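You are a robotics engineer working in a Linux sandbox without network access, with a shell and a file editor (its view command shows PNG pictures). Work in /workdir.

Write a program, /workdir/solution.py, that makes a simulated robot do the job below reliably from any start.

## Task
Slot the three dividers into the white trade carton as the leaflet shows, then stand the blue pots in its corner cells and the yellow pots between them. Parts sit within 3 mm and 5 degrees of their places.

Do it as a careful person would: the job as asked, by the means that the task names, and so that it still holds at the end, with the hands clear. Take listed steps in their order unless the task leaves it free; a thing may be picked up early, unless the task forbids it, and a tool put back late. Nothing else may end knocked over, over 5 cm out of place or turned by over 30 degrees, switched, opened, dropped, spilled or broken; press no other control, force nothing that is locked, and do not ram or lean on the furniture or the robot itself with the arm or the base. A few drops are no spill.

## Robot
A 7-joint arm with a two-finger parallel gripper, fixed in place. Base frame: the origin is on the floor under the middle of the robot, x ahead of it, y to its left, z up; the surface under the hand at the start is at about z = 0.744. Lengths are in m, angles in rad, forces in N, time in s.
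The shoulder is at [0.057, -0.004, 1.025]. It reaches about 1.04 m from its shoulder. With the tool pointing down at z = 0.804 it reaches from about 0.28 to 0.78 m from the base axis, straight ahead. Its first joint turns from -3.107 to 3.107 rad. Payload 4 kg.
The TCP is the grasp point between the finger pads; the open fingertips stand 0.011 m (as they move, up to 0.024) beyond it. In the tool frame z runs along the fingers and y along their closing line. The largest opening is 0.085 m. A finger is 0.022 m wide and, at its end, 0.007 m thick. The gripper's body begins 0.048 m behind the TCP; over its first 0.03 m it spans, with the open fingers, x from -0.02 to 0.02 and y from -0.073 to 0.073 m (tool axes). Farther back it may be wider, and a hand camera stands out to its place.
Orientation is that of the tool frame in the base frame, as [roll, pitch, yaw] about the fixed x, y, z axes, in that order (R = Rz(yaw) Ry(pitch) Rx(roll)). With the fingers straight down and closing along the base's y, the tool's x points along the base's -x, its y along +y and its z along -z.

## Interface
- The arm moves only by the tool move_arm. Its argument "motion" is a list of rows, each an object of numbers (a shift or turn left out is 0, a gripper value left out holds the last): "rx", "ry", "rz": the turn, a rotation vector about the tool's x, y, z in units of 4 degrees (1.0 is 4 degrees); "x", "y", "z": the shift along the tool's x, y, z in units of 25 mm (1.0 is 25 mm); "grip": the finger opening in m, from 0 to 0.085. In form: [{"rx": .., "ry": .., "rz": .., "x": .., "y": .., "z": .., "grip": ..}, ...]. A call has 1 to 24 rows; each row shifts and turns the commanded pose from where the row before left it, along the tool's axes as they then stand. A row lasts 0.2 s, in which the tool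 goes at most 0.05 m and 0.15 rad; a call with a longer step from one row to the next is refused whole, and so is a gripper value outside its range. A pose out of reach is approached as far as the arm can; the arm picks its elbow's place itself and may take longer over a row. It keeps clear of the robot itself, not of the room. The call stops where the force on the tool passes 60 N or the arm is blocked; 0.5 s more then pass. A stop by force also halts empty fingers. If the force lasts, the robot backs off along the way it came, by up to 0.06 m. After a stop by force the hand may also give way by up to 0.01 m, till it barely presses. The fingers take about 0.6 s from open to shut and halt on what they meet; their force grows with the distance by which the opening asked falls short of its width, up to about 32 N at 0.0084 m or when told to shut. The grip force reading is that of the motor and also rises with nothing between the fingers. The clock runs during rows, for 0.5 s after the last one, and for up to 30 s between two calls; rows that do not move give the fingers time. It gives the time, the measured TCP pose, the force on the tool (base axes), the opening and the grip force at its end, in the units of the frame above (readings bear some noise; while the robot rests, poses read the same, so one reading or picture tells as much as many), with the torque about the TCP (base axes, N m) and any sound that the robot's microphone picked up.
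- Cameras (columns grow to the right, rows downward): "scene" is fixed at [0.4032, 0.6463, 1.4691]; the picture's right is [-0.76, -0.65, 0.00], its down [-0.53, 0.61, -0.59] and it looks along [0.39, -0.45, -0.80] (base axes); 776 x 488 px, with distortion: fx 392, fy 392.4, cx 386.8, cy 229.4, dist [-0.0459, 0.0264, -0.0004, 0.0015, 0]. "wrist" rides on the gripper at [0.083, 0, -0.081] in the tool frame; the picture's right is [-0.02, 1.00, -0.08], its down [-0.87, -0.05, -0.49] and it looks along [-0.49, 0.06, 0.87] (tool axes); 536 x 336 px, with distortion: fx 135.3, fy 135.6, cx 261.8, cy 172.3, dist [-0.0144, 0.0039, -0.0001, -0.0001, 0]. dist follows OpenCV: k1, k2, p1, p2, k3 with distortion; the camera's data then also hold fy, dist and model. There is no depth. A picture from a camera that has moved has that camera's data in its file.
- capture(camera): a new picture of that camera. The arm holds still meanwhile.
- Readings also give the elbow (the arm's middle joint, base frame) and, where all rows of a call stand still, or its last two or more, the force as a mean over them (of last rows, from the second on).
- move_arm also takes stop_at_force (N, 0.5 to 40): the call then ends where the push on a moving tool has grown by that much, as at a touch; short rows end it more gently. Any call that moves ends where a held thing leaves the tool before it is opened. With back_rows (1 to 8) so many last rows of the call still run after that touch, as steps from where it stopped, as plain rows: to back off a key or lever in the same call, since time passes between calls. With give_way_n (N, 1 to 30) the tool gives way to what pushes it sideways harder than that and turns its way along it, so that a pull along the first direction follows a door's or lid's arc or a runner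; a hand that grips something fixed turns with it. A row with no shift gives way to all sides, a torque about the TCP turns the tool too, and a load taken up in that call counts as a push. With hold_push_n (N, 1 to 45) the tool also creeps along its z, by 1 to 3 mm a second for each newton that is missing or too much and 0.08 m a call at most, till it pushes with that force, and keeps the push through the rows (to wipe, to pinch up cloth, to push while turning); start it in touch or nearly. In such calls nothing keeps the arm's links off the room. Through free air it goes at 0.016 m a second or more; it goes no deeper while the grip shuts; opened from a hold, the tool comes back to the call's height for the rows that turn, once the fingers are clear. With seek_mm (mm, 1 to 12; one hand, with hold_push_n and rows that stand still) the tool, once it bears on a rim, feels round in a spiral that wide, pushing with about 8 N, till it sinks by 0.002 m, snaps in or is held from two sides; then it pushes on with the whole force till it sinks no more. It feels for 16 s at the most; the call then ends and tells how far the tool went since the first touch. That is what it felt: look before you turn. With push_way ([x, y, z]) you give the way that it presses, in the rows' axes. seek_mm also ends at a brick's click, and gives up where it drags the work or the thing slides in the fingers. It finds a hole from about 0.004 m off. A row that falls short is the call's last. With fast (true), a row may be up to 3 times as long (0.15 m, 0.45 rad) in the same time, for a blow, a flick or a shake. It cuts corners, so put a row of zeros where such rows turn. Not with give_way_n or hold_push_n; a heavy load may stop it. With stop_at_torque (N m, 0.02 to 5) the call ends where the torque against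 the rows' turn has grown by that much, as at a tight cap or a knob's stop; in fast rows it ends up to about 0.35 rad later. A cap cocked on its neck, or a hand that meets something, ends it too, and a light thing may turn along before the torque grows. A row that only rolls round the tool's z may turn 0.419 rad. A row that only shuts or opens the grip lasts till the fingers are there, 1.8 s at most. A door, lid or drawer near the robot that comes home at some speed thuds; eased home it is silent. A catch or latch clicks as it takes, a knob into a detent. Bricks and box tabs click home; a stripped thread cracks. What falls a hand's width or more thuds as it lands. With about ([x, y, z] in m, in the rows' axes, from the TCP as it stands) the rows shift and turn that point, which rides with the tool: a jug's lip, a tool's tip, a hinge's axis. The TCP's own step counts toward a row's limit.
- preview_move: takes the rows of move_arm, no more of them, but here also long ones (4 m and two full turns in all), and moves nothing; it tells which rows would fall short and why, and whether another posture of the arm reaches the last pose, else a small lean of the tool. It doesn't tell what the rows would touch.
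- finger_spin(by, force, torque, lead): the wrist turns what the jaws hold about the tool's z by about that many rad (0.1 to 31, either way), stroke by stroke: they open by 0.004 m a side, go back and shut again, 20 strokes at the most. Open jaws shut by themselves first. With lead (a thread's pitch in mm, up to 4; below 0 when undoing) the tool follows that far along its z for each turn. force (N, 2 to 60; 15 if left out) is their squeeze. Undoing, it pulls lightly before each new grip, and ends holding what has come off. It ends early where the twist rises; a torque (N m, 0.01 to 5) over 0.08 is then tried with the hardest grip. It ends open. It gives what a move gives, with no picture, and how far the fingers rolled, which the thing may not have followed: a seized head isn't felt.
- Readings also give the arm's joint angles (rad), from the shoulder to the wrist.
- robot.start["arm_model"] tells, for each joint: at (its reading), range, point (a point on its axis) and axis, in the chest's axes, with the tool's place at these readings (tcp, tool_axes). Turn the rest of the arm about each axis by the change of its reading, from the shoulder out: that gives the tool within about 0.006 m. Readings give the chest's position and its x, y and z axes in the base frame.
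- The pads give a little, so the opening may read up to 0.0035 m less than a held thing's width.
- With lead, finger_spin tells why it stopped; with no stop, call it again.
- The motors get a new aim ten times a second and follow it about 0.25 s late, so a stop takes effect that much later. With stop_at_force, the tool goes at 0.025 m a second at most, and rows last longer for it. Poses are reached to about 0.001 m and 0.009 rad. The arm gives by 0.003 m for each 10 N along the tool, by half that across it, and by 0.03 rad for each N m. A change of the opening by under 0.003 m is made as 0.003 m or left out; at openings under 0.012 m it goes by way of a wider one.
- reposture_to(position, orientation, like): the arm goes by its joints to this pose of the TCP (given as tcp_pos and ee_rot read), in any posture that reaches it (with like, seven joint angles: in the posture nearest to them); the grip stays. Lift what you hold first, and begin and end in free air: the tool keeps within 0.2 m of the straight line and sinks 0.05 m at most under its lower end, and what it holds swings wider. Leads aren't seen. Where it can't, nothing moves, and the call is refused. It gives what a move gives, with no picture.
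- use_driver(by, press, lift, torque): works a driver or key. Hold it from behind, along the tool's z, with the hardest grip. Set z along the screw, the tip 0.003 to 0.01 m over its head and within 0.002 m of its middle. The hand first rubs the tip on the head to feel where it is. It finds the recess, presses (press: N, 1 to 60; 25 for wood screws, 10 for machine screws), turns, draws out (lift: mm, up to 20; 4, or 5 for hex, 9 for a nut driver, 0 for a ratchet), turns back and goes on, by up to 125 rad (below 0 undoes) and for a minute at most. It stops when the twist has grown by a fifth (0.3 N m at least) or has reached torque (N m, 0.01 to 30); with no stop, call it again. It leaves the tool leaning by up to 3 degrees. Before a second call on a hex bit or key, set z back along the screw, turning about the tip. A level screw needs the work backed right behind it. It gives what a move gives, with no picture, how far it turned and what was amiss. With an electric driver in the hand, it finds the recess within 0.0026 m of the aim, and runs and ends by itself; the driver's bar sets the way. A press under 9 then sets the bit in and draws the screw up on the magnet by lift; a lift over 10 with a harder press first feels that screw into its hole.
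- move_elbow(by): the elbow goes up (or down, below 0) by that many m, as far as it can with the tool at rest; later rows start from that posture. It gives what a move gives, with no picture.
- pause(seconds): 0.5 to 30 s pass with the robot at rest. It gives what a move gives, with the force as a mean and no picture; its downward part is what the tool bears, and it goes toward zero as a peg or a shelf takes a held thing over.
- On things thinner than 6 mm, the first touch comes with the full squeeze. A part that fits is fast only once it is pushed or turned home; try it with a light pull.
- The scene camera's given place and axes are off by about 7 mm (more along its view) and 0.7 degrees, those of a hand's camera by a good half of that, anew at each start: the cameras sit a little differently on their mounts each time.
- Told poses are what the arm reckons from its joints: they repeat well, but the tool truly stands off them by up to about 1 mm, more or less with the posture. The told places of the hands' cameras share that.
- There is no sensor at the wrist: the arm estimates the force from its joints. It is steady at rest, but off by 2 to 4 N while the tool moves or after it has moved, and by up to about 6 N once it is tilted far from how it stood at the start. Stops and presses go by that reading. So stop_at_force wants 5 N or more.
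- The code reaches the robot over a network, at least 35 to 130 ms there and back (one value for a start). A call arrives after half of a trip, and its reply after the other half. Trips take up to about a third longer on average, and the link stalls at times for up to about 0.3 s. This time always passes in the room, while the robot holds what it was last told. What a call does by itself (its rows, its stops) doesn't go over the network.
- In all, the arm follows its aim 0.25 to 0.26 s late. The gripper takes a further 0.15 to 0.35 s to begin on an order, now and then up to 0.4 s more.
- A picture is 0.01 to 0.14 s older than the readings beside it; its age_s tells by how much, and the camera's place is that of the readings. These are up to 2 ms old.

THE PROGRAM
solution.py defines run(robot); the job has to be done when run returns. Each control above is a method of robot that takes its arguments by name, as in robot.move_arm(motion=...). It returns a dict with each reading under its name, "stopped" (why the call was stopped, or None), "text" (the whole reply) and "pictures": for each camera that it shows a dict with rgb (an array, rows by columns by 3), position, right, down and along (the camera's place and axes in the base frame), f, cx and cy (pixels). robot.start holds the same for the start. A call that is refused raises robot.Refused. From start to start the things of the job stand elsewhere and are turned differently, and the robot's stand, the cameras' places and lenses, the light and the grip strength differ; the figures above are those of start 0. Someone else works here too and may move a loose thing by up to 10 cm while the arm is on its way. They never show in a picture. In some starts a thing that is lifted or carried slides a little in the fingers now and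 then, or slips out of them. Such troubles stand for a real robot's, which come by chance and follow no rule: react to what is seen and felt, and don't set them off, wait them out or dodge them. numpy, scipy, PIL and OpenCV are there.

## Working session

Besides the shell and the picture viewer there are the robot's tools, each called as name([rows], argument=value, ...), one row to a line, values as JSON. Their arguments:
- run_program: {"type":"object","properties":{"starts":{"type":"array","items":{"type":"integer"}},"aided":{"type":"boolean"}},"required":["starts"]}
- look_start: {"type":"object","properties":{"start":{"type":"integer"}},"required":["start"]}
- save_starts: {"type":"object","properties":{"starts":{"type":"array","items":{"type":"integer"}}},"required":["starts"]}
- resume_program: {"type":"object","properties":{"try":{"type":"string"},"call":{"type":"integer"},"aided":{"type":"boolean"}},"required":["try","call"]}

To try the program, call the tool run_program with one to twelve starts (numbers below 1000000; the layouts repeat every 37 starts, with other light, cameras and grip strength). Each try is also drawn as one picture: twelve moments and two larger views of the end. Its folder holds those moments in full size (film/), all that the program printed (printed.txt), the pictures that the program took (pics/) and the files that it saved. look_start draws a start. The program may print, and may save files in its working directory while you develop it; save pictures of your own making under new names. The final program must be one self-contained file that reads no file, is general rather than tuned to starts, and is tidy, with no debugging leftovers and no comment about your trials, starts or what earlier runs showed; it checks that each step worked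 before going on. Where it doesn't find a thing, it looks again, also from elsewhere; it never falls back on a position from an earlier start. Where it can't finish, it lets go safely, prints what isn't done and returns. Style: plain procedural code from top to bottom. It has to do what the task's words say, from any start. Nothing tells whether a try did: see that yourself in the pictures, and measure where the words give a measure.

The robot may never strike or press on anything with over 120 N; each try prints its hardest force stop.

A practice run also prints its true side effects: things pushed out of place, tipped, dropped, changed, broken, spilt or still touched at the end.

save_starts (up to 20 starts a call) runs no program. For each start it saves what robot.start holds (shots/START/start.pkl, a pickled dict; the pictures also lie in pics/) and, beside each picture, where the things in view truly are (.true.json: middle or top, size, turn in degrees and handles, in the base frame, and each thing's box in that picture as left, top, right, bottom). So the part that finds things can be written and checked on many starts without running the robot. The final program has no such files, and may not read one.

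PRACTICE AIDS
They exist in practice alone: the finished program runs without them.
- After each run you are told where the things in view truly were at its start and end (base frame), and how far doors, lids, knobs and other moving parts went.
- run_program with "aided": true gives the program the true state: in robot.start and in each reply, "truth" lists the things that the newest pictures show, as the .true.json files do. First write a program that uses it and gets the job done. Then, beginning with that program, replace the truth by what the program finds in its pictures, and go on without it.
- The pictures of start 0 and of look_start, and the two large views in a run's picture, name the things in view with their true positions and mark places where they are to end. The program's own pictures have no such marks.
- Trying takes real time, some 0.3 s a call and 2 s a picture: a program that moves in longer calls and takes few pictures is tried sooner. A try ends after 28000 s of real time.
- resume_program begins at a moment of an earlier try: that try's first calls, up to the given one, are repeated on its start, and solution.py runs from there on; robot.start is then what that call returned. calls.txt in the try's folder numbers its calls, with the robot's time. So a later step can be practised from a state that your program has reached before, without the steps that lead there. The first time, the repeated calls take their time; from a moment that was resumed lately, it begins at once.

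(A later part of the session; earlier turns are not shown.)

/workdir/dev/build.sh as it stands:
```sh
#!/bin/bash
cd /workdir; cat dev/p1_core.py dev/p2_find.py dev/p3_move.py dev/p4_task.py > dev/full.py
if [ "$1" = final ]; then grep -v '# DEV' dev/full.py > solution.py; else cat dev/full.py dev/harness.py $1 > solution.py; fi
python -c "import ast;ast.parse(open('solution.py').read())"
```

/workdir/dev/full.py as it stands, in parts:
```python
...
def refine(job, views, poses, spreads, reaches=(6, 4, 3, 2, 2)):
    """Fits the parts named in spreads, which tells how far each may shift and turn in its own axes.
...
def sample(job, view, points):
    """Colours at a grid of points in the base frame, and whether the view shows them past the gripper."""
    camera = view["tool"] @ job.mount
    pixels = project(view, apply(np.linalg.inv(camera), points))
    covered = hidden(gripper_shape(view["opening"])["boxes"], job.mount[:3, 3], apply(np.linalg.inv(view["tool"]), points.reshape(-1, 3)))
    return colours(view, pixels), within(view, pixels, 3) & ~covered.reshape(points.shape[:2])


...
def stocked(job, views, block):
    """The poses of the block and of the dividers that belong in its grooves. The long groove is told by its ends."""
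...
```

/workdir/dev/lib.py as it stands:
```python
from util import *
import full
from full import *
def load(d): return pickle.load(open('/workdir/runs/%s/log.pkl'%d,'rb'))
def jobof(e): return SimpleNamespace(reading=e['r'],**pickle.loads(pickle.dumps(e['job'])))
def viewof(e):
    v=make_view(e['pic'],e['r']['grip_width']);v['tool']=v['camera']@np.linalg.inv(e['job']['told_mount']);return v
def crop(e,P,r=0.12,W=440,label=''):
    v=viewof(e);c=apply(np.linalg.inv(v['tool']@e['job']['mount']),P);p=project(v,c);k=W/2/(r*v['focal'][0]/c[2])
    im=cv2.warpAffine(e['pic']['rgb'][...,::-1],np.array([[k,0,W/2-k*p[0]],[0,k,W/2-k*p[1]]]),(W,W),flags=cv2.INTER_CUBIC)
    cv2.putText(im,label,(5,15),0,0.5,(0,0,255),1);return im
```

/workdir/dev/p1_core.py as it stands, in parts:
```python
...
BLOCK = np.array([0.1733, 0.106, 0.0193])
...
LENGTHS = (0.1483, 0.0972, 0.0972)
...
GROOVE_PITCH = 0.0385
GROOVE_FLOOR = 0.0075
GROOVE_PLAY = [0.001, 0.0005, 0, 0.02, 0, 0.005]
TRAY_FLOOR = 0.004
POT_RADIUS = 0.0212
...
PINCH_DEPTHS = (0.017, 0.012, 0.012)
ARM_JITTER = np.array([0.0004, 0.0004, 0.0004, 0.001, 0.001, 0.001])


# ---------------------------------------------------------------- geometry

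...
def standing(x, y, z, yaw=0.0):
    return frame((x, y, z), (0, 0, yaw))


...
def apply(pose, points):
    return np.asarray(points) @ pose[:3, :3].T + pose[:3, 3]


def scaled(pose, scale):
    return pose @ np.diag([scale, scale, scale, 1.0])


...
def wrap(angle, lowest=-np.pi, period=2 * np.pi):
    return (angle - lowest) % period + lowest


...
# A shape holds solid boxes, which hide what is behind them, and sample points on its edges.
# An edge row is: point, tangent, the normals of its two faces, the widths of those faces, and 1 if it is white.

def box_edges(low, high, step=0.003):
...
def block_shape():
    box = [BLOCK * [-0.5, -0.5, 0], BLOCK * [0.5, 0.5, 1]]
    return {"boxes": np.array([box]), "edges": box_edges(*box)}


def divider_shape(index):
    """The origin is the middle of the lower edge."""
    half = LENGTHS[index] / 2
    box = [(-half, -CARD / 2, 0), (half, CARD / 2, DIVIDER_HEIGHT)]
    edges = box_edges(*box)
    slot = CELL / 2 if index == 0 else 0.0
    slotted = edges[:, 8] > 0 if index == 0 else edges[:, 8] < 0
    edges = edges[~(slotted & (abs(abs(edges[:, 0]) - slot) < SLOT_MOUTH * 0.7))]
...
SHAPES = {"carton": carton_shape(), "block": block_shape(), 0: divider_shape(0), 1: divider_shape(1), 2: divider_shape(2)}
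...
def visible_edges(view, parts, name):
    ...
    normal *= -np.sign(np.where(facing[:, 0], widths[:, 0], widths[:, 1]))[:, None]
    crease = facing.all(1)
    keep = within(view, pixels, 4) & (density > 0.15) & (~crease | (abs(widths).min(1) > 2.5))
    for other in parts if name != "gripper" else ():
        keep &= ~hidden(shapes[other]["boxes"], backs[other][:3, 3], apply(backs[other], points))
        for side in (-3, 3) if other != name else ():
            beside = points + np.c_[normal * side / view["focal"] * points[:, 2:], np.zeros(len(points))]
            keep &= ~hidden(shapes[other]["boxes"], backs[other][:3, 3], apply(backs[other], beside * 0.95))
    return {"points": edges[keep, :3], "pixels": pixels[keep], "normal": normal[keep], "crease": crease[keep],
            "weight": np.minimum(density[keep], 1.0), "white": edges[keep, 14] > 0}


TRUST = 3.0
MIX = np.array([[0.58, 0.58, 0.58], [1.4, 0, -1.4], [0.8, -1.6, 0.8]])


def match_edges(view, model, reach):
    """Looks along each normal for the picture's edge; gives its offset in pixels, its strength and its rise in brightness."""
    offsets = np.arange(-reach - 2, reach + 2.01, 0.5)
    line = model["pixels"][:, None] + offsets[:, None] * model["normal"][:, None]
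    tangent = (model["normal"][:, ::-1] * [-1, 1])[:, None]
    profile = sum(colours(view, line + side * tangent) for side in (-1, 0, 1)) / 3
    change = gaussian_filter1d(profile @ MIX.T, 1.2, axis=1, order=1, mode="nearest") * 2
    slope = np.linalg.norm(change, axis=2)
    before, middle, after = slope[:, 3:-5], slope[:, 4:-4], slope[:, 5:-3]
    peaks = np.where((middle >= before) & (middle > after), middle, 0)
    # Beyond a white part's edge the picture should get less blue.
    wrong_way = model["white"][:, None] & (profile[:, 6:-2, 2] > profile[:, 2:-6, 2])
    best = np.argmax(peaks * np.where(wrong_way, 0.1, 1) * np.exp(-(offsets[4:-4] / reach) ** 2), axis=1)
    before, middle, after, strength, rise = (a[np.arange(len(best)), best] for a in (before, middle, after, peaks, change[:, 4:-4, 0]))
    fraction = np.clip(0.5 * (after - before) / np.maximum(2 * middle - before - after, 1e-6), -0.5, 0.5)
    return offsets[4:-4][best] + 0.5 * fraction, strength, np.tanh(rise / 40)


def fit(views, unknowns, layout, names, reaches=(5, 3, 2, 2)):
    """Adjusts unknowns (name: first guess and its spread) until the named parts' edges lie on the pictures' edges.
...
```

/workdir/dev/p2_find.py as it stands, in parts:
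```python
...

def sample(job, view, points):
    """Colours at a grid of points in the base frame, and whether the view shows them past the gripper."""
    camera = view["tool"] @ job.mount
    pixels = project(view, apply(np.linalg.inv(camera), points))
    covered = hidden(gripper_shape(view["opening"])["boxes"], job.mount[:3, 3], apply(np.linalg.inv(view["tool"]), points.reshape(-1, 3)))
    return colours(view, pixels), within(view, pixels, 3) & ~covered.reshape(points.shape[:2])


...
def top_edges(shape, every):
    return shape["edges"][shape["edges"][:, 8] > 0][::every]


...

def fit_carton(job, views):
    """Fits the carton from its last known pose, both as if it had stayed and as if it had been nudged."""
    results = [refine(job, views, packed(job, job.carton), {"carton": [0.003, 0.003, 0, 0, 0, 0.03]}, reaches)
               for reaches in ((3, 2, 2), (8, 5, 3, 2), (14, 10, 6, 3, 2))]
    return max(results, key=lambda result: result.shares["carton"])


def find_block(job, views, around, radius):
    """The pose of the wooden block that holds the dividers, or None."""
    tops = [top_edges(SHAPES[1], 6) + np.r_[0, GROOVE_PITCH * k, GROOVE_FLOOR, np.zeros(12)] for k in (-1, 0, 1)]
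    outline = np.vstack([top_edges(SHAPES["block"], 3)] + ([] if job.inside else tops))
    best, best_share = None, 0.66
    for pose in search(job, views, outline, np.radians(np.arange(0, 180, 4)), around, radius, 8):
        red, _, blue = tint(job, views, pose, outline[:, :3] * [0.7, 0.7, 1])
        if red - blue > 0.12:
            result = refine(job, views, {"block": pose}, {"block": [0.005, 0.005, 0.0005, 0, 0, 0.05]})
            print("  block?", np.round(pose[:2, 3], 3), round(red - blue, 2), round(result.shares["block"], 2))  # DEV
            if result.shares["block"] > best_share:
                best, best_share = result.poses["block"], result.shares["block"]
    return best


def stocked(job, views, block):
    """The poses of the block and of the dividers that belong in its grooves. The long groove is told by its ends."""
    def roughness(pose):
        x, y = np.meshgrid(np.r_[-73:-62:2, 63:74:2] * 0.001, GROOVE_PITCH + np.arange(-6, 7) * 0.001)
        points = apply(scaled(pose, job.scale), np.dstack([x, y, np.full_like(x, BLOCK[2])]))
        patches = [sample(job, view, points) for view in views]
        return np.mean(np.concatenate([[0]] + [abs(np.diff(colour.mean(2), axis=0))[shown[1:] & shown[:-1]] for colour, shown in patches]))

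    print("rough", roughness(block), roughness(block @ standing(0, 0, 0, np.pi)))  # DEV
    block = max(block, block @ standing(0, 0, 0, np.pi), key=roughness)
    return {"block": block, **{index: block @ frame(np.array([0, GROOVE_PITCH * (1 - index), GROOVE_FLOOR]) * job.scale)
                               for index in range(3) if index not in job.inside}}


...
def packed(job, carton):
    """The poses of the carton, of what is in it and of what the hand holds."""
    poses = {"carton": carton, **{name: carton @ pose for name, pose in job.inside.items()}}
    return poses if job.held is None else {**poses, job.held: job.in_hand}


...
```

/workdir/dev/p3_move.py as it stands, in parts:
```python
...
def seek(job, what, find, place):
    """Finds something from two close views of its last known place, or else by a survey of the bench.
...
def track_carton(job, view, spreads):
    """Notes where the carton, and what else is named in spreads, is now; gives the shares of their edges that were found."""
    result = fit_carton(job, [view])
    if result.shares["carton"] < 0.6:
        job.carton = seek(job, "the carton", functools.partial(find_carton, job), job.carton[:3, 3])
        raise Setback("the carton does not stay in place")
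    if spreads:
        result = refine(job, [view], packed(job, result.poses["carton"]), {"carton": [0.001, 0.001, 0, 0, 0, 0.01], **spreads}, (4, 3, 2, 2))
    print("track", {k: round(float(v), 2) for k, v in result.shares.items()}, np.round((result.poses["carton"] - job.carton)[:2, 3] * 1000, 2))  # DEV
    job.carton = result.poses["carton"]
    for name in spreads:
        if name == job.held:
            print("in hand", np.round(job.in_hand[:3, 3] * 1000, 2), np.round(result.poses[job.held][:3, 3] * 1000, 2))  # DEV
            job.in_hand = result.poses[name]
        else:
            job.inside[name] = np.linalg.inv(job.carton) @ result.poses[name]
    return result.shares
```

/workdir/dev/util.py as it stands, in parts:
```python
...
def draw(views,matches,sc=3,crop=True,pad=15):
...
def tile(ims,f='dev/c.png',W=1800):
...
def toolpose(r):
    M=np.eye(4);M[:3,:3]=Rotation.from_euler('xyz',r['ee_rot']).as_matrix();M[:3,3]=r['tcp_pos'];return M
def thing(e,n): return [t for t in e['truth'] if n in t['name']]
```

```bash
cd /workdir; grep -v '?' runs/011_start12/printed.txt | grep -v ' pic ' | cut -c1-160 | sed -n '8,50p'; echo ------; grep -v '?' runs/011_start14/printed.txt | grep -B2 -A1 'inspect' | cut -c1-160 | head -40; grep -l "left the tool" runs/*/printed.txt | while read f; do echo $f; grep "left the tool" $f | cut -c1-110; done
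```

```text
track {'carton': 0.96} [-0.04 -0.08]
[62] STOP attempt/slot_divider/thread_in/move stopped in row 2: the force on the tool changed by as much as was asked; the commanded pose now lies on the ro [-1
left over 0.0473606586854326
NOTE level 0.000692603934717817 [-0.2, 0.8, 7.4]
SETBACK (0,) the divider does not go in
track {'carton': 0.89, 0: 0.74} [-0.5  -1.24]
in hand [ 0.96 -0.28 49.69] [ 0.62 -0.42 49.04]
track {'carton': 0.94} [-0.05 -0.33]
[82] STOP attempt/slot_divider/thread_in/move stopped in row 3: the force on the tool changed by as much as was asked; the commanded pose now lies on the ro [0.
left over 0.046012435046797195
NOTE level -0.000475619703917587 [-0.1, 1.7, 8.0]
SETBACK (0,) the divider does not go in
track {'carton': 0.92, 0: 0.8} [-3.46 -3.39]
in hand [ 0.62 -0.42 48.57] [ 0.49 -0.43 48.89]
track {'carton': 0.93} [0.51 0.04]
[102] STOP attempt/slot_divider/thread_in/move stopped in row 4: the force on the tool changed by as much as was asked; the commanded pose now lies on the ro [0
left over 0.04556168638263458
NOTE level -0.0012763683680801796 [1.6, 1.9, 7.5]
SETBACK (0,) the divider does not go in
track {'carton': 0.91, 0: 0.75} [-2.72 -3.67]
in hand [ 0.49 -0.42 47.61] [ 0.64 -0.42 48.06]
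track {'carton': 0.93} [0.26 0.33]
[122] STOP attempt/slot_divider/thread_in/move stopped in row 4: the force on the tool changed by as much as was asked; the commanded pose now lies on the ro [-
left over 0.045596487185559864
NOTE level -0.0005015675651548401 [-0.3, 2.3, 8.3]
SETBACK (0,) the divider does not go in
track {'carton': 0.88, 0: 0.85} [-1.6  -2.14]
in hand [ 0.64 -0.42 47.55] [ 0.96 -0.42 47.81]
track {'carton': 0.93} [0.18 0.05]
left over -0.0018601501056111358
track {'carton': 0.73} [-0.51 -2.21]
[149] STOP attempt/slot_divider/press_home/move stopped in row 15: the force on the tool changed by as much as was asked; the commanded pose now lies on the r [
proud -0.00032053964148170966
track {'carton': 0.95, 0: 0.87} [0.13 0.26]
inspect 0 [-0.08 -0.09  0.2 ] 0.0 0.87
rough 2.7490945307853725 8.457206660075997
rough 5.464594091923591 3.6417712175309864
stock {1: 0.52, 2: 0.66}
pre {'block': np.float64(0.591882362541434)} [-0.53 -0.32  0.  ]
SETBACK (1,) the divider block does not stay in place
rough 5.433077353507177 3.2301712168129257
rough 3.9211680666385638 3.2943445357484387
stock {1: 0.43, 2: 0.34}
------
[73] pic 22 attempt/slot_divider/overview/look_at t=138
track {'carton': 0.93, 0: 0.93} [-0.2   0.69]
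inspect 0 [-0.42 -0.36  0.11] 0.2 0.93
[76] pic 23 attempt/slot_divider/take_divider/find_stock/seek/look_at t=142
--
[112] pic 31 attempt/slot_divider/overview/look_at t=200
track {'carton': 0.88, 1: 0.86} [0.65 0.37]
inspect 1 [-0.07 -0.96 -0.1 ] -0.1 0.86
[115] pic 32 attempt/slot_divider/take_divider/find_stock/seek/look_at t=206
--
[151] pic 40 attempt/slot_divider/overview/look_at t=264
track {'carton': 0.89, 2: 0.42} [0.36 0.13]
inspect 2 [-0.24  0.16 -0.1 ] -3.1 0.42
SETBACK (2,) the divider stands askew
--
[168] pic 41 attempt/slot_divider/overview/look_at t=286
track {'carton': 0.88, 2: 0.42} [0.31 0.44]
inspect 2 [ 0.03  0.61 -0.1 ] -3.4 0.42
SETBACK (2,) the divider stands askew
--
[185] pic 42 attempt/slot_divider/overview/look_at t=309
track {'carton': 0.86, 2: 0.37} [-0.43 -0.19]
inspect 2 [-0.11  0.39 -0.03] -3.1 0.37
SETBACK (2,) the divider stands askew
--
[202] pic 43 attempt/slot_divider/overview/look_at t=332
track {'carton': 0.89, 2: 0.37} [ 0.15 -0.03]
inspect 2 [-0.12  0.44 -0.05] -2.9 0.37
SETBACK (2,) the divider stands askew
--
[219] pic 44 attempt/slot_divider/overview/look_at t=355
track {'carton': 0.85, 2: 0.39} [-0.13  0.01]
inspect 2 [-0.08  0.34 -0.11] -3.2 0.39
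SETBACK (2,) the divider stands askew
--
[236] pic 45 attempt/slot_divider/overview/look_at t=377
track {'carton': 0.87, 2: 0.38} [0.28 0.15]
inspect 2 [-0.06  0.54 -0.11] -3.2 0.38
SETBACK (2,) the divider stands askew
runs/004_start0/printed.txt
goto err [ 0.1 -0.4 -7.7] [-0.26  0.11 -0.1 ] stopped in row 2: the held thing left the tool; the commanded po
stopped in row 2: the held thing left the tool; the commanded pose is now the measured one
goto err [  0.4  -0.7 -15.7] [-0.09  0.23  0.07] stopped in row 2: the held thing left the tool; the commanded
stopped in row 2: the held thing left the tool; the commanded pose is now the measured one
runs/007_start7/printed.txt
['stopped in row 1: the held thing left the tool; the commanded pose is now the measured one']
['stopped in row 3: the held thing left the tool; the commanded pose is now the measured one']
runs/009_start13/printed.txt
[97] STOP slot_divider/hover/travel/rise/move_freely/move stopped in row 4: the held thing left the tool; the 
runs/009_start36/printed.txt
[70] STOP slot_divider/hover/travel/rise/move_freely/move stopped in row 4: the held thing left the tool; the 
runs/009_start7/printed.txt
[43] STOP slot_divider/hover/travel/rise/move_freely/move stopped in row 5: the held thing left the tool; the 
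runs/011_start7/printed.txt
[377] STOP attempt/fill_cells/hover/travel/rise/move_freely/move stopped in row 4: the held thing left the too
[389] STOP attempt/fill_cells/take_pot/move stopped in row 7: the held thing left the tool; the commanded pose
runs/011_start9/printed.txt
[173] STOP attempt/slot_divider/hover/travel/move_freely/move stopped in row 5: the held thing left the tool; 
```

```bash
cd /workdir; sed -n 792,800p runs/010_start2/solution.py; cat dev/t10.py; cat dev/util.py | head -50; cat > dev/t14.py <<'E'
from lib import *
# crops of pictures: run:idx:what
ims=[]
for a in sys.argv[1].split(','):
    d,i,w=a.split(':');e=load(d)[int(i)]
    P=e['job'][w][:3,3]+[0,0,.03]
    ims.append(crop(e,P,float(sys.argv[2]) if len(sys.argv)>2 else 0.12,440,a))
while len(ims)%3: ims.append(ims[0]*0)
cv2.imwrite('dev/c.png',np.vstack([np.hstack(ims[i:i+3]) for i in range(0,len(ims),3)]))
E
grep ' pic ' runs/011_start12/printed.txt | sed -n '30,40p'; python dev/t14.py 011_start12:16:block,011_start12:33:block,011_start12:34:block,011_start12:35:block,011_start14:31:carton,011_start14:40:carton
```

```text
def jiggle_in(job, goal):
    """Lowers the divider past the rim with a small to and fro, so that each end finds its gap."""
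    rim = (CARTON[2] - FLOOR) * job.scale
    along, across = (goal @ job.in_hand)[:3, :2].T
    path = [frame(UP * height + 0.002 * across * np.sin(k * np.pi / 3) + 0.0015 * along * np.sin(k * 0.45)) @ goal
            for k, height in enumerate(np.linspace(rim + 0.006, rim - 0.008, 94))]
    return follow(job, path + [raised(goal, rim - 0.008)] * 2, stop_at_force=10)


from lib import *
ims=[]
for a in sys.argv[1:]:
    d,ks=a.split(':');L=load(d)
    for k in ks.split(','):
        e=L[int(k)];job=jobof(e);v=viewof(e)
        r=refine(job,[v],packed(job,job.carton),{'carton':[.003,.003,0,0,0,.03]},(8,5,3,2))
        c=thing(e,'carton')[0] if e['truth'] else None
        print(d,k,round(r.shares['carton'],2),np.round(fit.tally['carton'][1]),(r.poses['carton'][:2,3]-c['centre'][:2])*1000 if c else '',fit.sd['carton']*1000)
        ims+=draw([v],fit.last,400/v['focal'][0],pad=20)
tile(ims)
import pickle,glob,sys,time,numpy as np,cv2
np.set_printoptions(precision=2,suppress=True,linewidth=200)
from scipy.spatial.transform import Rotation
def draw(views,matches,sc=3,crop=True,pad=15):
    out=[]
    for k,v in enumerate(views):
        im=cv2.resize(v['image'][...,::-1].clip(0,255).astype(np.uint8),None,fx=sc,fy=sc,interpolation=cv2.INTER_CUBIC)
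        P=[]
        for kk,n,m in matches:
            if kk!=k: continue
            for p,e,s,nn in zip(m['found'],m['error'],m['strength'],m['normal']):
                q=(p+e*nn+0.5)*sc-0.5; P.append(q)
                cv2.circle(im,tuple(np.round(q).astype(int)),1,(0,255,0) if abs(e)<0.8 and s>5 else (0,0,255),-1)
        if crop and P:
            lo=np.maximum(np.min(P,0)-pad*sc,0).astype(int);hi=(np.max(P,0)+pad*sc).astype(int); im=im[lo[1]:hi[1],lo[0]:hi[0]]
        out.append(im)
    return out
def tile(ims,f='dev/c.png',W=1800):
    rows=[[]]
    for i in ims:
        if sum(j.shape[1] for j in rows[-1])+i.shape[1]>W and rows[-1]: rows.append([])
        rows[-1].append(i[:,:W])
    M=np.zeros((sum(max(i.shape[0] for i in r) for r in rows),max(sum(i.shape[1] for i in r) for r in rows),3),np.uint8);y=0
    for r in rows:
        x=0
        for i in r: M[y:y+i.shape[0],x:x+i.shape[1]]=i;x+=i.shape[1]
        y+=max(i.shape[0] for i in r)
    cv2.imwrite(f,M)
def toolpose(r):
    M=np.eye(4);M[:3,:3]=Rotation.from_euler('xyz',r['ee_rot']).as_matrix();M[:3,3]=r['tcp_pos'];return M
def thing(e,n): return [t for t in e['truth'] if n in t['name']]
[144] pic 29 attempt/slot_divider t=330
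[153] pic 30 attempt/slot_divider/overview/look_at t=343
[156] pic 31 attempt/slot_divider/take_divider/find_stock/seek/look_at t=348
[158] pic 32 attempt/slot_divider/take_divider/find_stock/seek/look_at t=352
[161] pic 33 attempt/slot_divider/take_divider/find_stock/seek/survey t=356
[163] pic 34 attempt/slot_divider/take_divider/find_stock/seek/survey t=358
[165] pic 35 attempt/slot_divider/take_divider/find_stock/seek/survey t=360
[167] pic 36 attempt/slot_divider/take_divider/find_stock/seek/look_at t=366
[169] pic 37 attempt/slot_divider/take_divider/find_stock/seek/look_at t=369
[171] pic 38 attempt/slot_divider/take_divider/find_stock t=373
[173] pic 39 attempt/slot_divider/take_divider/find_stock t=378
```

View /workdir/dev/c.png

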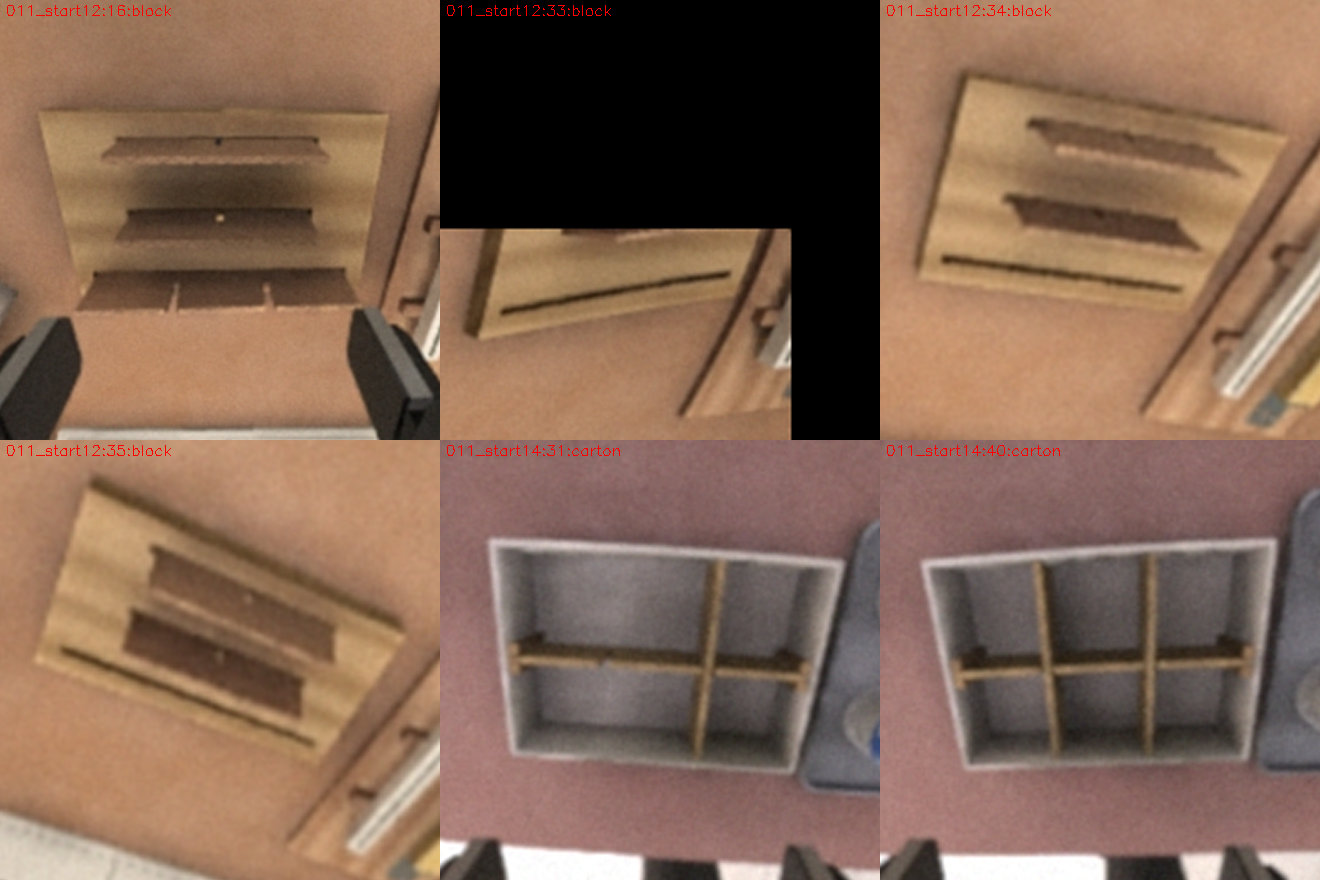

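```bash
cd /workdir; cat > dev/t15.py <<'E'
from lib import *
ims=[]
for d in ['011_start14','011_start11','011_start16']:
    L=load(d);es=[e for e in L if e['tag'].endswith('find_stock')][-2:]
    for e in es[:1]:
        job=jobof(e);v=viewof(e);b=thing(e,'block')[0]
        P=stocked(job,[viewof(x) for x in es],job.block);B=refine(job,[viewof(x) for x in es],P,{'block':[.003,.003,.0005,0,0,.03]}).poses['block']
        x,y=np.meshgrid(np.arange(-95,95,.25)*.001,np.arange(-60,60,.25)*.001)
        c,s=sample(job,v,apply(scaled(B,job.scale),np.dstack([x,y,np.full_like(x,BLOCK[2])])))
        g=c.mean(2)
        for k in (1,0):
            j=int((GROOVE_PITCH*k*1000+60)*4);p=g[j-30:j+31,300:460].mean(1);bg=(p[:5].mean()+p[-5:].mean())/2;h=np.where(p<(bg+p.min())/2)[0]
            q=g[j-2:j+3,30:-30].mean(0);hh=np.where(q<(bg+p.min())/2)[0]
            print(d,k,'width',(h[[0,-1]]-30)/4,'len',(hh[[0,-1]]+30)/4-95,bg,p.min(),b['size'],job.scale)
        ims.append(c[...,::-1].clip(0,255).astype(np.uint8)[::2,::2])
cv2.imwrite('dev/c.png',np.hstack(ims))
E
python dev/t15.py | grep -v rough
```

```text
011_start14 1 width [-2.25  2.25] len [-74.75  76.5 ] 121.85602 46.831898 [0.173, 0.105, 0.019] 0.9973375731023557
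011_start14 0 width [-1.75  2.5 ] len [-49.75  49.25] 81.52642 20.299637 [0.173, 0.105, 0.019] 0.9973375731023557
011_start11 1 width [-2.  2.] len [-75.5  76. ] 105.101036 22.65399 [0.178, 0.109, 0.02] 1.029478991188421
011_start11 0 width [-2.    1.75] len [-50.25  51.5 ] 73.245316 9.9644985 [0.178, 0.109, 0.02] 1.029478991188421
011_start16 1 width [-1.75  2.25] len [-76.    87.25] 159.37515 28.240692 [0.168, 0.103, 0.019] 0.9684865156594841
011_start16 0 width [-1.75  2.5 ] len [-50.75  50.25] 124.16873 11.315406 [0.168, 0.103, 0.019] 0.9684865156594841
```

```bash
cd /workdir; cat > dev/slips.py <<'E'
from lib import *
for d in sorted(sum([glob.glob('runs/%s_*'%a) for a in sys.argv[1:]],[])):
    try: M=pickle.load(open(d+'/moves.pkl','rb'))
    except Exception: continue
    last=None
    for m in M:
        T=[t for t in m.get('truth') or [] if t['name'].split()[-1] in('divider','pot')]
        if not T: continue
        P=toolpose(m);t=min(T,key=lambda t:np.linalg.norm(t['centre']-apply(P,[0,0,.03])))
        rel=apply(np.linalg.inv(P),t['centre'])*1000
        if m['tag'].endswith('grasp/set_grip'): last=(rel,t['tilt'],m['t'],P[:3,3],t['name']);continue
        if m['tag'].endswith('release/set_grip'): last=None
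        if last is None: continue
        if m['stopped'] and 'left the tool' in m['stopped']:
            t=min([t for t in T if t['name']==last[4]],key=lambda t:np.linalg.norm((t['centre']-P[:3,3])[:2]))
            print(d[5:],m['n'],'OUT',last[4],m['tag'][-30:],'dt %.1f'%(m['t']-last[2]),np.round((P[:3,3]-last[3])*1000),'->',np.round((t['centre']-last[3])*1000),t['tilt']);last=None;continue
        if np.linalg.norm(rel-last[0])>2.6 and not any(k in m['tag'] for k in('thread','jiggle','level','sway','tip_in')) and not m['tag'].endswith('slot_divider/move'):
            print(d[5:],m['n'],'slide',t['name'],m['tag'][-30:],'dt %.1f'%(m['t']-last[2]),np.round(rel-last[0],1),last[1],t['tilt'])
        last=(rel,t['tilt'],*last[2:])
E
python dev/slips.py 008 009 010 011; ls runs/*/moves.pkl | wc -l
```

```text
010_start2 170 slide yellow sleeve pot stand_pot/take_pot/move dt 2.0 [ 0.2 -0.   4.6] 0 0
010_start2 262 slide blue tab pot stand_pot/set_pot_down/move dt 13.7 [-0.2 -0.4  3.7] 0 0
010_start2 315 slide blue tab pot stand_pot/hover/move dt 8.9 [0.1 0.3 5.5] 0 0
010_start2 318 slide blue tab pot stand_pot/set_pot_down/move dt 13.6 [-0.3 -0.   6.1] 0 0
010_start7 90 slide short divider /hover/travel/move_freely/move dt 5.5 [-0.  -0.6  6.6] 1 0
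010_start7 191 slide short divider /hover/travel/move_freely/move dt 162.5 [ 0.5 -0.1  4.4] 25 23
011_start5 93 slide long divider ttempt/slot_divider/hover/move dt 107.8 [0.6 0.6 6.7] 0 1
011_start5 109 slide long divider /hover/travel/move_freely/move dt 154.8 [0.4 0.5 5.6] 6 4
011_start7 70 slide long divider /hover/travel/move_freely/move dt 58.2 [-0.4  0.4 11.2] 0 0
011_start7 94 slide long divider ttempt/slot_divider/hover/move dt 114.0 [ 0.1 -0.1  6.1] 1 1
011_start7 110 slide long divider /hover/travel/move_freely/move dt 160.1 [-0.1 -0.2  3.7] 0 1
011_start7 377 OUT blue tab pot r/travel/rise/move_freely/move dt 3.6 [  1.   1. 110.] -> [ 16.  -5. -39.] 0
011_start7 389 OUT blue tab pot tempt/fill_cells/take_pot/move dt 2.1 [ 0. -0. 50.] -> [  2.   4. -37.] 0
011_start9 110 slide long divider /hover/travel/move_freely/move dt 161.3 [-0.5  0.2  4.2] 1 0
011_start9 173 OUT short divider /hover/travel/move_freely/move dt 5.1 [-16. -98. 133.] -> [ -8. -53. -14.] 0
011_start9 190 slide short divider slot_divider/take_divider/move dt 1.9 [-55.3  35.5 -11.2] 0 1
011_start9 196 slide long divider ttempt/slot_divider/hover/move dt 10.9 [ 54.1 -26.1  67.7] 1 0
011_start9 255 slide short divider ock/seek/rise/move_freely/move dt 2.1 [  1.   -0.6 133.8] 0 0
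011_start9 256 slide short divider /seek/look_at/move_freely/move dt 4.7 [64.9 22.1 23.8] 0 0
011_start9 258 slide short divider /seek/look_at/move_freely/move dt 7.9 [-44.5 -24.7 -20.5] 0 0
011_start9 260 slide short divider er/find_stock/move_freely/move dt 10.8 [-57.8  41.4 -53.6] 0 0
011_start9 262 slide short divider er/find_stock/move_freely/move dt 15.8 [75.1 -3.9  0. ] 0 0
011_start9 264 slide short divider r/travel/rise/move_freely/move dt 17.2 [ 0.2 -0.7 50.3] 0 0
011_start9 265 slide short divider ivider/travel/move_freely/move dt 20.0 [-38.9 -31.6   0.4] 0 0
011_start9 266 slide short divider ivider/travel/move_freely/move dt 21.3 [  0.3  -1.  -85. ] 0 0
011_start9 268 slide short divider ivider/take_divider/grasp/move dt 22.1 [  0.1  -0.7 -13.1] 0 0
011_start9 269 slide short divider ivider/take_divider/grasp/move dt 24.3 [ -0.5   0.5 -32.2] 0 0
011_start9 270 slide short divider ivider/take_divider/grasp/move dt 25.0 [ 0.8  0.1 -3.5] 0 0
011_start9 272 slide short divider attempt/rise/move_freely/move dt 1.9 [ -0.2   0.3 132.2] 0 0
26
```

```bash
cd /workdir; cp -r dev dev_011; python - <<'E'
import re
def sub(f,a,b,n=1):
    s=open(f).read(); assert s.count(a)>=1,(f,a); open(f,'w').write(s.replace(a,b) if n==0 else s.replace(a,b,n))
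f='dev/p1_core.py'
sub(f,'''the widths of those faces, and 1 if it is white.''','''the widths of those faces, and its polarity:
# 1 where what lies beyond the edge is less blue than the part, -1 where it is bluer, 0 where that is not known.''')
sub(f,'''    box = [BLOCK * [-0.5, -0.5, 0], BLOCK * [0.5, 0.5, 1]]
    return {"boxes": np.array([box]), "edges": box_edges(*box)}
''','''    box = [BLOCK * [-0.5, -0.5, 0], BLOCK * [0.5, 0.5, 1]]
    edges = [box_edges(*box)]
    for index, length in enumerate(LENGTHS):
        middle = GROOVE_PITCH * (1 - index)
        groove = box_edges((-length / 2, middle - GROOVE_WIDTH / 2, GROOVE_FLOOR), (length / 2, middle + GROOVE_WIDTH / 2, BLOCK[2]))
        groove = groove[(groove[:, 8] > 0) & (groove[:, 3] > 0)]
        groove[:, 9:12] *= -1
        groove[:, 14] = 1
        edges.append(groove)
    return {"boxes": np.array([box]), "edges": np.vstack(edges)}
''')
sub(f,'GROOVE_FLOOR = 0.0075\n','GROOVE_WIDTH = 0.004\nGROOVE_FLOOR = 0.0075\n')
sub(f,'''TRUST = 3.0
MIX = np.array([[0.58, 0.58, 0.58], [1.4, 0, -1.4], [0.8, -1.6, 0.8]])


''','')
sub(f,'0.001, 0.001, 0.001])\n','0.001, 0.001, 0.001])\nTRUST = 3.0\nMIX = np.array([[0.58, 0.58, 0.58], [1.4, 0, -1.4], [0.8, -1.6, 0.8]])\n')
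sub(f,'''    return {"points": edges[keep, :3]''','''    polarity = np.where(crease, 0, -1) if name in range(3) and "carton" in parts else edges[:, 14]
    return {"points": edges[keep, :3]''')
sub(f,'"white": edges[keep, 14] > 0}','"polarity": polarity[keep]}')
sub(f,'''    # Beyond a white part's edge the picture should get less blue.
    wrong_way = model["white"][:, None] & (profile[:, 6:-2, 2] > profile[:, 2:-6, 2])
''','''    wrong_way = model["polarity"][:, None] * (profile[:, 6:-2, 2] - profile[:, 2:-6, 2]) > 0
''')
f='dev/p2_find.py'
sub(f,'''def fit_carton(job, views):
    """Fits the carton from its last known pose, both as if it had stayed and as if it had been nudged."""
    results = [refine(job, views, packed(job, job.carton), {"carton": [0.003, 0.003, 0, 0, 0, 0.03]}, reaches)
               for reaches in ((3, 2, 2), (8, 5, 3, 2), (14, 10, 6, 3, 2))]
    return max(results, key=lambda result: result.shares["carton"])


''','')
sub(f,'''def sample(job''','''def settle(job, views, poses, spreads):
    """The best of three fits, which look for the edges near by, farther off and far off."""
    results = [refine(job, views, poses, spreads, reaches) for reaches in ((2, 2, 2), (6, 4, 3, 2), (14, 10, 6, 3, 2))]
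    return max(results, key=lambda result: sum(result.shares.values()))


def sample(job''')
sub(f,'''    tops = [top_edges(SHAPES[1], 6) + np.r_[0, GROOVE_PITCH * k, GROOVE_FLOOR, np.zeros(12)] for k in (-1, 0, 1)]
    outline = np.vstack([top_edges(SHAPES["block"], 3)] + ([] if job.inside else tops))
''','''    tops = [top_edges(SHAPES[1], 6) + np.r_[0, GROOVE_PITCH * k, GROOVE_FLOOR, np.zeros(12)] for k in (-1, 0, 1)]
    face = top_edges(SHAPES["block"], 3)
    outline = np.vstack([face[face[:, 14] == 0], face[face[:, 14] > 0][::2]] + ([] if job.inside else tops))
''')
sub(f,'''result = refine(job, views, {"block": pose}, {"block": [0.005, 0.005, 0.0005, 0, 0, 0.05]})''','''result = refine(job, views, stocked(job, views, pose), {"block": [0.005, 0.005, 0.0005, 0, 0, 0.05]}, (4, 3, 2, 2))''')
sub(f,'''    print("rough", roughness(block), roughness(block @ standing(0, 0, 0, np.pi)))  # DEV\n''','')
f='dev/p3_move.py'
sub(f,'result = fit_carton(job, [view])','result = settle(job, [view], packed(job, job.carton), {"carton": NUDGE})')
sub('dev/p1_core.py','TRAY_FLOOR =','NUDGE = [0.003, 0.003, 0, 0, 0, 0.03]\nTRAY_FLOOR =')
E
dev/build.sh; cat > dev/t16.py <<'E'
from lib import *
import io,contextlib
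def err(P,e):
    b=thing(e,'divider block')[0];return '%.1f/%.1f'%(np.linalg.norm(P[:2,3]-b['centre'][:2])*1000,wrap(np.degrees(np.arctan2(P[1,0],P[0,0]))-b['yaw'],-180,360))
for d in sorted(sum([glob.glob('runs/%s*'%a) for a in sys.argv[1:]],[])):
    L=load(d[5:]);o=[];seen=set()
    for i,e in enumerate(L):
        if e['tag'].endswith('take_divider') and len(e['job']['inside']) not in seen:
            seen.add(len(e['job']['inside']))
            job=jobof(e);V=[viewof(x) for x in L[i-4:i+1]]
            f=io.StringIO()
            with contextlib.redirect_stdout(f):
                if L[i-5]['tag'].endswith('survey'):
                    S=find_block(job,[viewof(x) for x in L[i-7:i-4]],(.55,.15),.55);sh=sorted([float(l.split()[-1]) for l in f.getvalue().split('\n') if l])[::-1][:2];f.seek(0);f.truncate()
                    o.append('S %s %s'%(sh,'none' if S is None else err(S,e)))
                B=find_block(job,V[:2],job.block[:3,3],.16)
            sh=sorted([float(l.split()[-1]) for l in f.getvalue().split('\n') if l])[::-1][:2]
            if B is None: o.append('NONE %s'%sh);continue
            r=settle(job,V[2:4],stocked(job,V[2:4],B),{'block':[.003,.003,.0005,0,0,.03]})
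            P=stocked(job,V[2:4],r.poses['block'])
            r2=settle(job,V[4:],P,{'block':NUDGE})
            o.append('%s %.2f %s %.2f %s'%(sh,r.shares['block'],err(P['block'],e),r2.shares['block'],err(r2.poses['block'],e)))
    print(d[5:],' | '.join(o))
E
(python dev/t16.py 011 > /tmp/a.txt &  python dev/t16.py 010 009_start10 009_start3 008 > /tmp/b.txt; wait; cat /tmp/a.txt /tmp/b.txt)
```

```text
011_start11 S [0.88, 0.5] 3.6/0.2 | [0.97, 0.48] 0.87 1.6/0.3 0.80 0.8/0.1 | [0.97, 0.59] 0.79 0.7/-0.4 0.92 0.1/-0.3 | [0.96, 0.61] 0.82 0.4/-0.2 0.95 0.5/-0.3
011_start12 S [0.96, 0.49] 2.0/0.3 | [0.85, 0.45] 0.88 1.1/0.1 0.83 1.1/0.3 | S [0.98, 0.69] 2.0/0.0 | NONE [0.56, 0.52]
011_start14 S [0.91, 0.56] 0.9/0.1 | [0.97, 0.51] 0.80 0.2/-0.2 0.96 0.5/0.1 | [0.94, 0.62] 0.77 0.4/-0.4 0.95 0.2/-0.2 | [0.97, 0.64] 0.78 0.3/-0.1 0.96 0.2/-0.2
011_start15 S [0.76, 0.61] 0.7/0.4 | [0.94, 0.57] 0.72 0.4/0.1 0.81 0.3/0.3
011_start16 S [0.83, 0.54] 0.5/0.5 | [0.94, 0.57] 0.79 1.2/0.2 0.93 1.6/0.3 | [0.98, 0.64] 0.80 0.7/-0.1 0.88 1.3/-0.1 | [0.98, 0.66] 0.79 0.4/-0.0 0.96 1.2/-0.1
011_start19 S [0.91, 0.59] 0.8/0.4 | [0.97, 0.46] 0.90 1.9/0.3 0.95 1.3/0.5 | [0.98, 0.63] 0.91 0.8/-0.4 0.95 1.0/-0.5 | [0.98, 0.63] 0.92 1.6/-0.4 0.98 1.0/-0.5
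011_start5 S [0.92, 0.54] 1.4/0.2 | [0.95, 0.61] 0.64 0.9/-0.1 0.89 1.0/0.1
011_start7 S [0.8, 0.58] 0.6/0.2 | [0.8, 0.54] 0.75 1.0/0.2 0.90 0.8/0.3 | [0.94, 0.66] 0.86 0.7/-0.5 0.85 0.6/-0.5 | [0.98, 0.7] 0.89 0.7/-0.4 0.94 0.3/-0.5
011_start8 S [0.73, 0.48] 1.7/-0.1 | [0.97, 0.51] 0.85 1.2/-0.2 0.95 0.7/-0.0
011_start9 S [0.92, 0.66] 0.6/0.1 | [0.97, 0.6] 0.93 1.0/0.0 0.92 1.3/0.1 | [0.96, 0.71] 0.96 0.4/0.2 0.93 0.4/0.1Traceback (most recent call last):
  File "/workdir/dev/t16.py", line 16, in <module>
    B=find_block(job,V[:2],job.block[:3,3],.16)
                           ^^^^^^^^^
AttributeError: 'types.SimpleNamespace' object has no attribute 'block'. Did you mean: 'stock'?
```

```bash
cd /workdir; cat > dev/t17.py <<'E'
from lib import *
L=load('011_start12');ims=[]
V=[viewof(e) for e in L[36:38]];job=jobof(L[37])
print(thing(L[37],'divider block'),job.block)
find_block(job,V,job.block[:3,3],.16)
b=thing(L[37],'divider block')[0];B=standing(*b['centre'][:2],job.table,np.radians(b['yaw']))
P=stocked(job,V,B);print(P['block'][:2,0],B[:2,0])
r=refine(job,V,P,{"block": [0.005, 0.005, 0.0005, 0, 0, 0.05]}, (4, 3, 2, 2));print(r.shares)
ims+=draw(V,fit.last,2.5)
L=load('011_start5');i=[k for k,e in enumerate(L) if e['tag'].endswith('find_stock')][0]
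V=[viewof(e) for e in L[i:i+2]];job=jobof(L[i])
r=refine(job,V,stocked(job,V,job.block),{"block": [0.005, 0.005, 0.0005, 0, 0, 0.05]}, (4, 3, 2, 2));print(r.shares)
ims+=draw(V,fit.last,400/V[0]['focal'][0])
tile(ims,W=1300)
E
python dev/t17.py
```

```text
[{'name': 'divider block', 'centre': [0.616, 0.295, 0.747], 'size': [0.177, 0.108, 0.02], 'yaw': -100.0, 'tilt': 0, 'foot_top_z': [0.737, 0.757]}] [[ 0.17 -0.99  0.    0.62]
 [ 0.99  0.17  0.    0.29]
 [ 0.    0.    1.    0.74]
 [ 0.    0.    0.    1.  ]]
  block? [0.71 0.13] 0.56 0.34
  block? [0.75 0.2 ] 0.57 0.25
  block? [0.57 0.13] 0.54 0.28
  block? [0.78 0.16] 0.55 0.16
  block? [0.75 0.23] 0.57 0.24
  block? [0.49 0.18] 0.56 0.09
  block? [0.69 0.16] 0.56 0.28
  block? [0.53 0.17] 0.55 0.21
[0.17 0.98] [-0.17 -0.98]
{'block': np.float64(0.7482436704504639)}
{'block': np.float64(0.6108296356099997)}
```

View /workdir/dev/c.png

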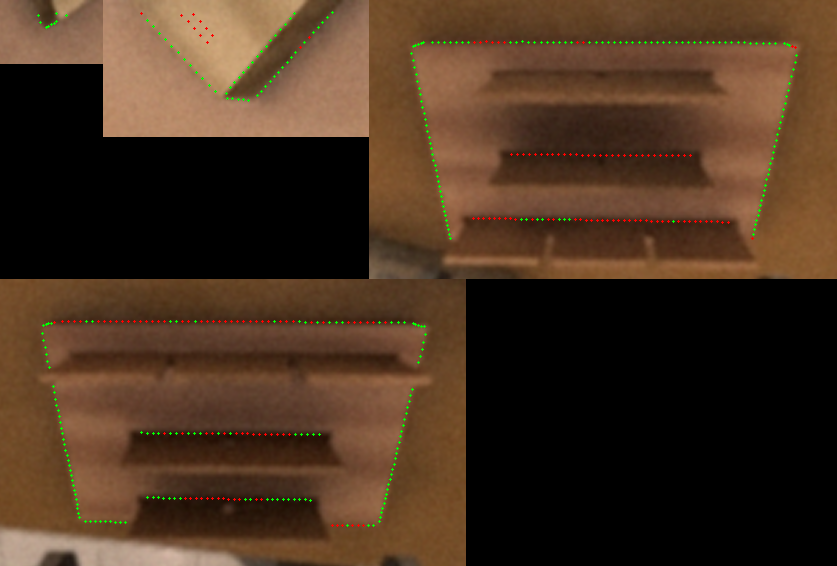

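```bash
cd /workdir; cat > dev/moved.py <<'E'
from lib import *
for d in sorted(sum([glob.glob('runs/%s_*'%a) for a in sys.argv[1:]],[])):
    try: L=load(d[5:])
    except Exception: continue
    for a,b in zip(L,L[1:]):
        if not a.get('truth') or not b.get('truth') or 'r' not in b: continue
        for t in b['truth']:
            A=[u for u in a['truth'] if u['name']==t['name']];B=[u for u in b['truth'] if u['name']==t['name']]
            if len(A)!=len(B): continue
            u=min(A,key=lambda u:np.linalg.norm(np.subtract(u['centre'],t['centre'])));dd=np.subtract(t['centre'],u['centre'])
            c=thing(b,'carton')
            incarton=c and t['name']!=c[0]['name'] and np.linalg.norm(np.subtract(c[0]['centre'],t['centre'])[:2])<.07
            if np.linalg.norm(dd[:2])>0.012 and abs(dd[2])<.006 and not incarton: print(d[5:],a['n'],b['n'],b['tag'][-40:],t['name'],dd*1000,t['yaw']-u['yaw'])
E
python dev/moved.py 007 008 009 010 011
```

```text
Traceback (most recent call last):
  File "/workdir/dev/moved.py", line 13, in <module>
    if np.linalg.norm(dd[:2])>0.012 and abs(dd[2])<.006 and not incarton: print(d[5:],a['n'],b['n'],b['tag'][-40:],t['name'],dd*1000,t['yaw']-u['yaw'])
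                                                                                      ~^^^^^
KeyError: 'n'
```

```bash
cd /workdir; python dev/moved.py 008 009 010 011; grep -il "someone\|moved" runs/*/calls.txt runs/*/printed.txt | head
```

```text
008_start1 211 213 stand_pot/take_pot/seek/look_at grid bar [-43.   9.   0.] 0.0
009_start10 251 253 stand_pot/take_pot/seek/look_at grid bar [-38.  -8.   0.] 0.0
009_start10 253 256 stand_pot/take_pot grid bar [38.  8.  0.] 0.0
009_start29 209 212 stand_pot/take_pot grid bar [35. 18.  0.] 0.0
009_start7 38 46 slot_divider/take_divider/seek/look_at long divider [-18.   8.  -2.] 0.0
010_start19 160 162 stand_pot/take_pot/seek/look_at grid bar [-44.  -6.   0.] 0.0
010_start29 204 207 stand_pot/take_pot grid bar [35. 18.  0.] 0.0
011_start11 223 226 attempt/fill_cells/take_pot grid bar [37. 12.  0.] 0.0
011_start11 305 307 attempt/fill_cells/take_pot/seek/look_at grid bar [-39. -12.   0.] 0.0
011_start11 333 335 attempt/fill_cells/take_pot/seek/look_at grid bar [-39. -12.   0.] 0.0
011_start19 161 163 attempt/fill_cells/take_pot/seek/look_at grid bar [-44.  -6.   0.] 0.0
011_start19 273 275 attempt/fill_cells/take_pot/seek/look_at grid bar [-44.  -6.   0.] 0.0
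011_start7 371 379 attempt/fill_cells/take_pot/seek/look_at blue tab pot [15. -6.  0.] 2.0
011_start9 202 211 attempt/slot_divider/overview/look_at white trade carton [-20.  -1.   0.] -8.0
011_start9 216 224 attempt/slot_divider/overview/look_at white trade carton [-20.   2.   0.] -8.0
011_start9 229 237 attempt/slot_divider/overview/look_at white trade carton [-19.   5.   0.] -6.0
```

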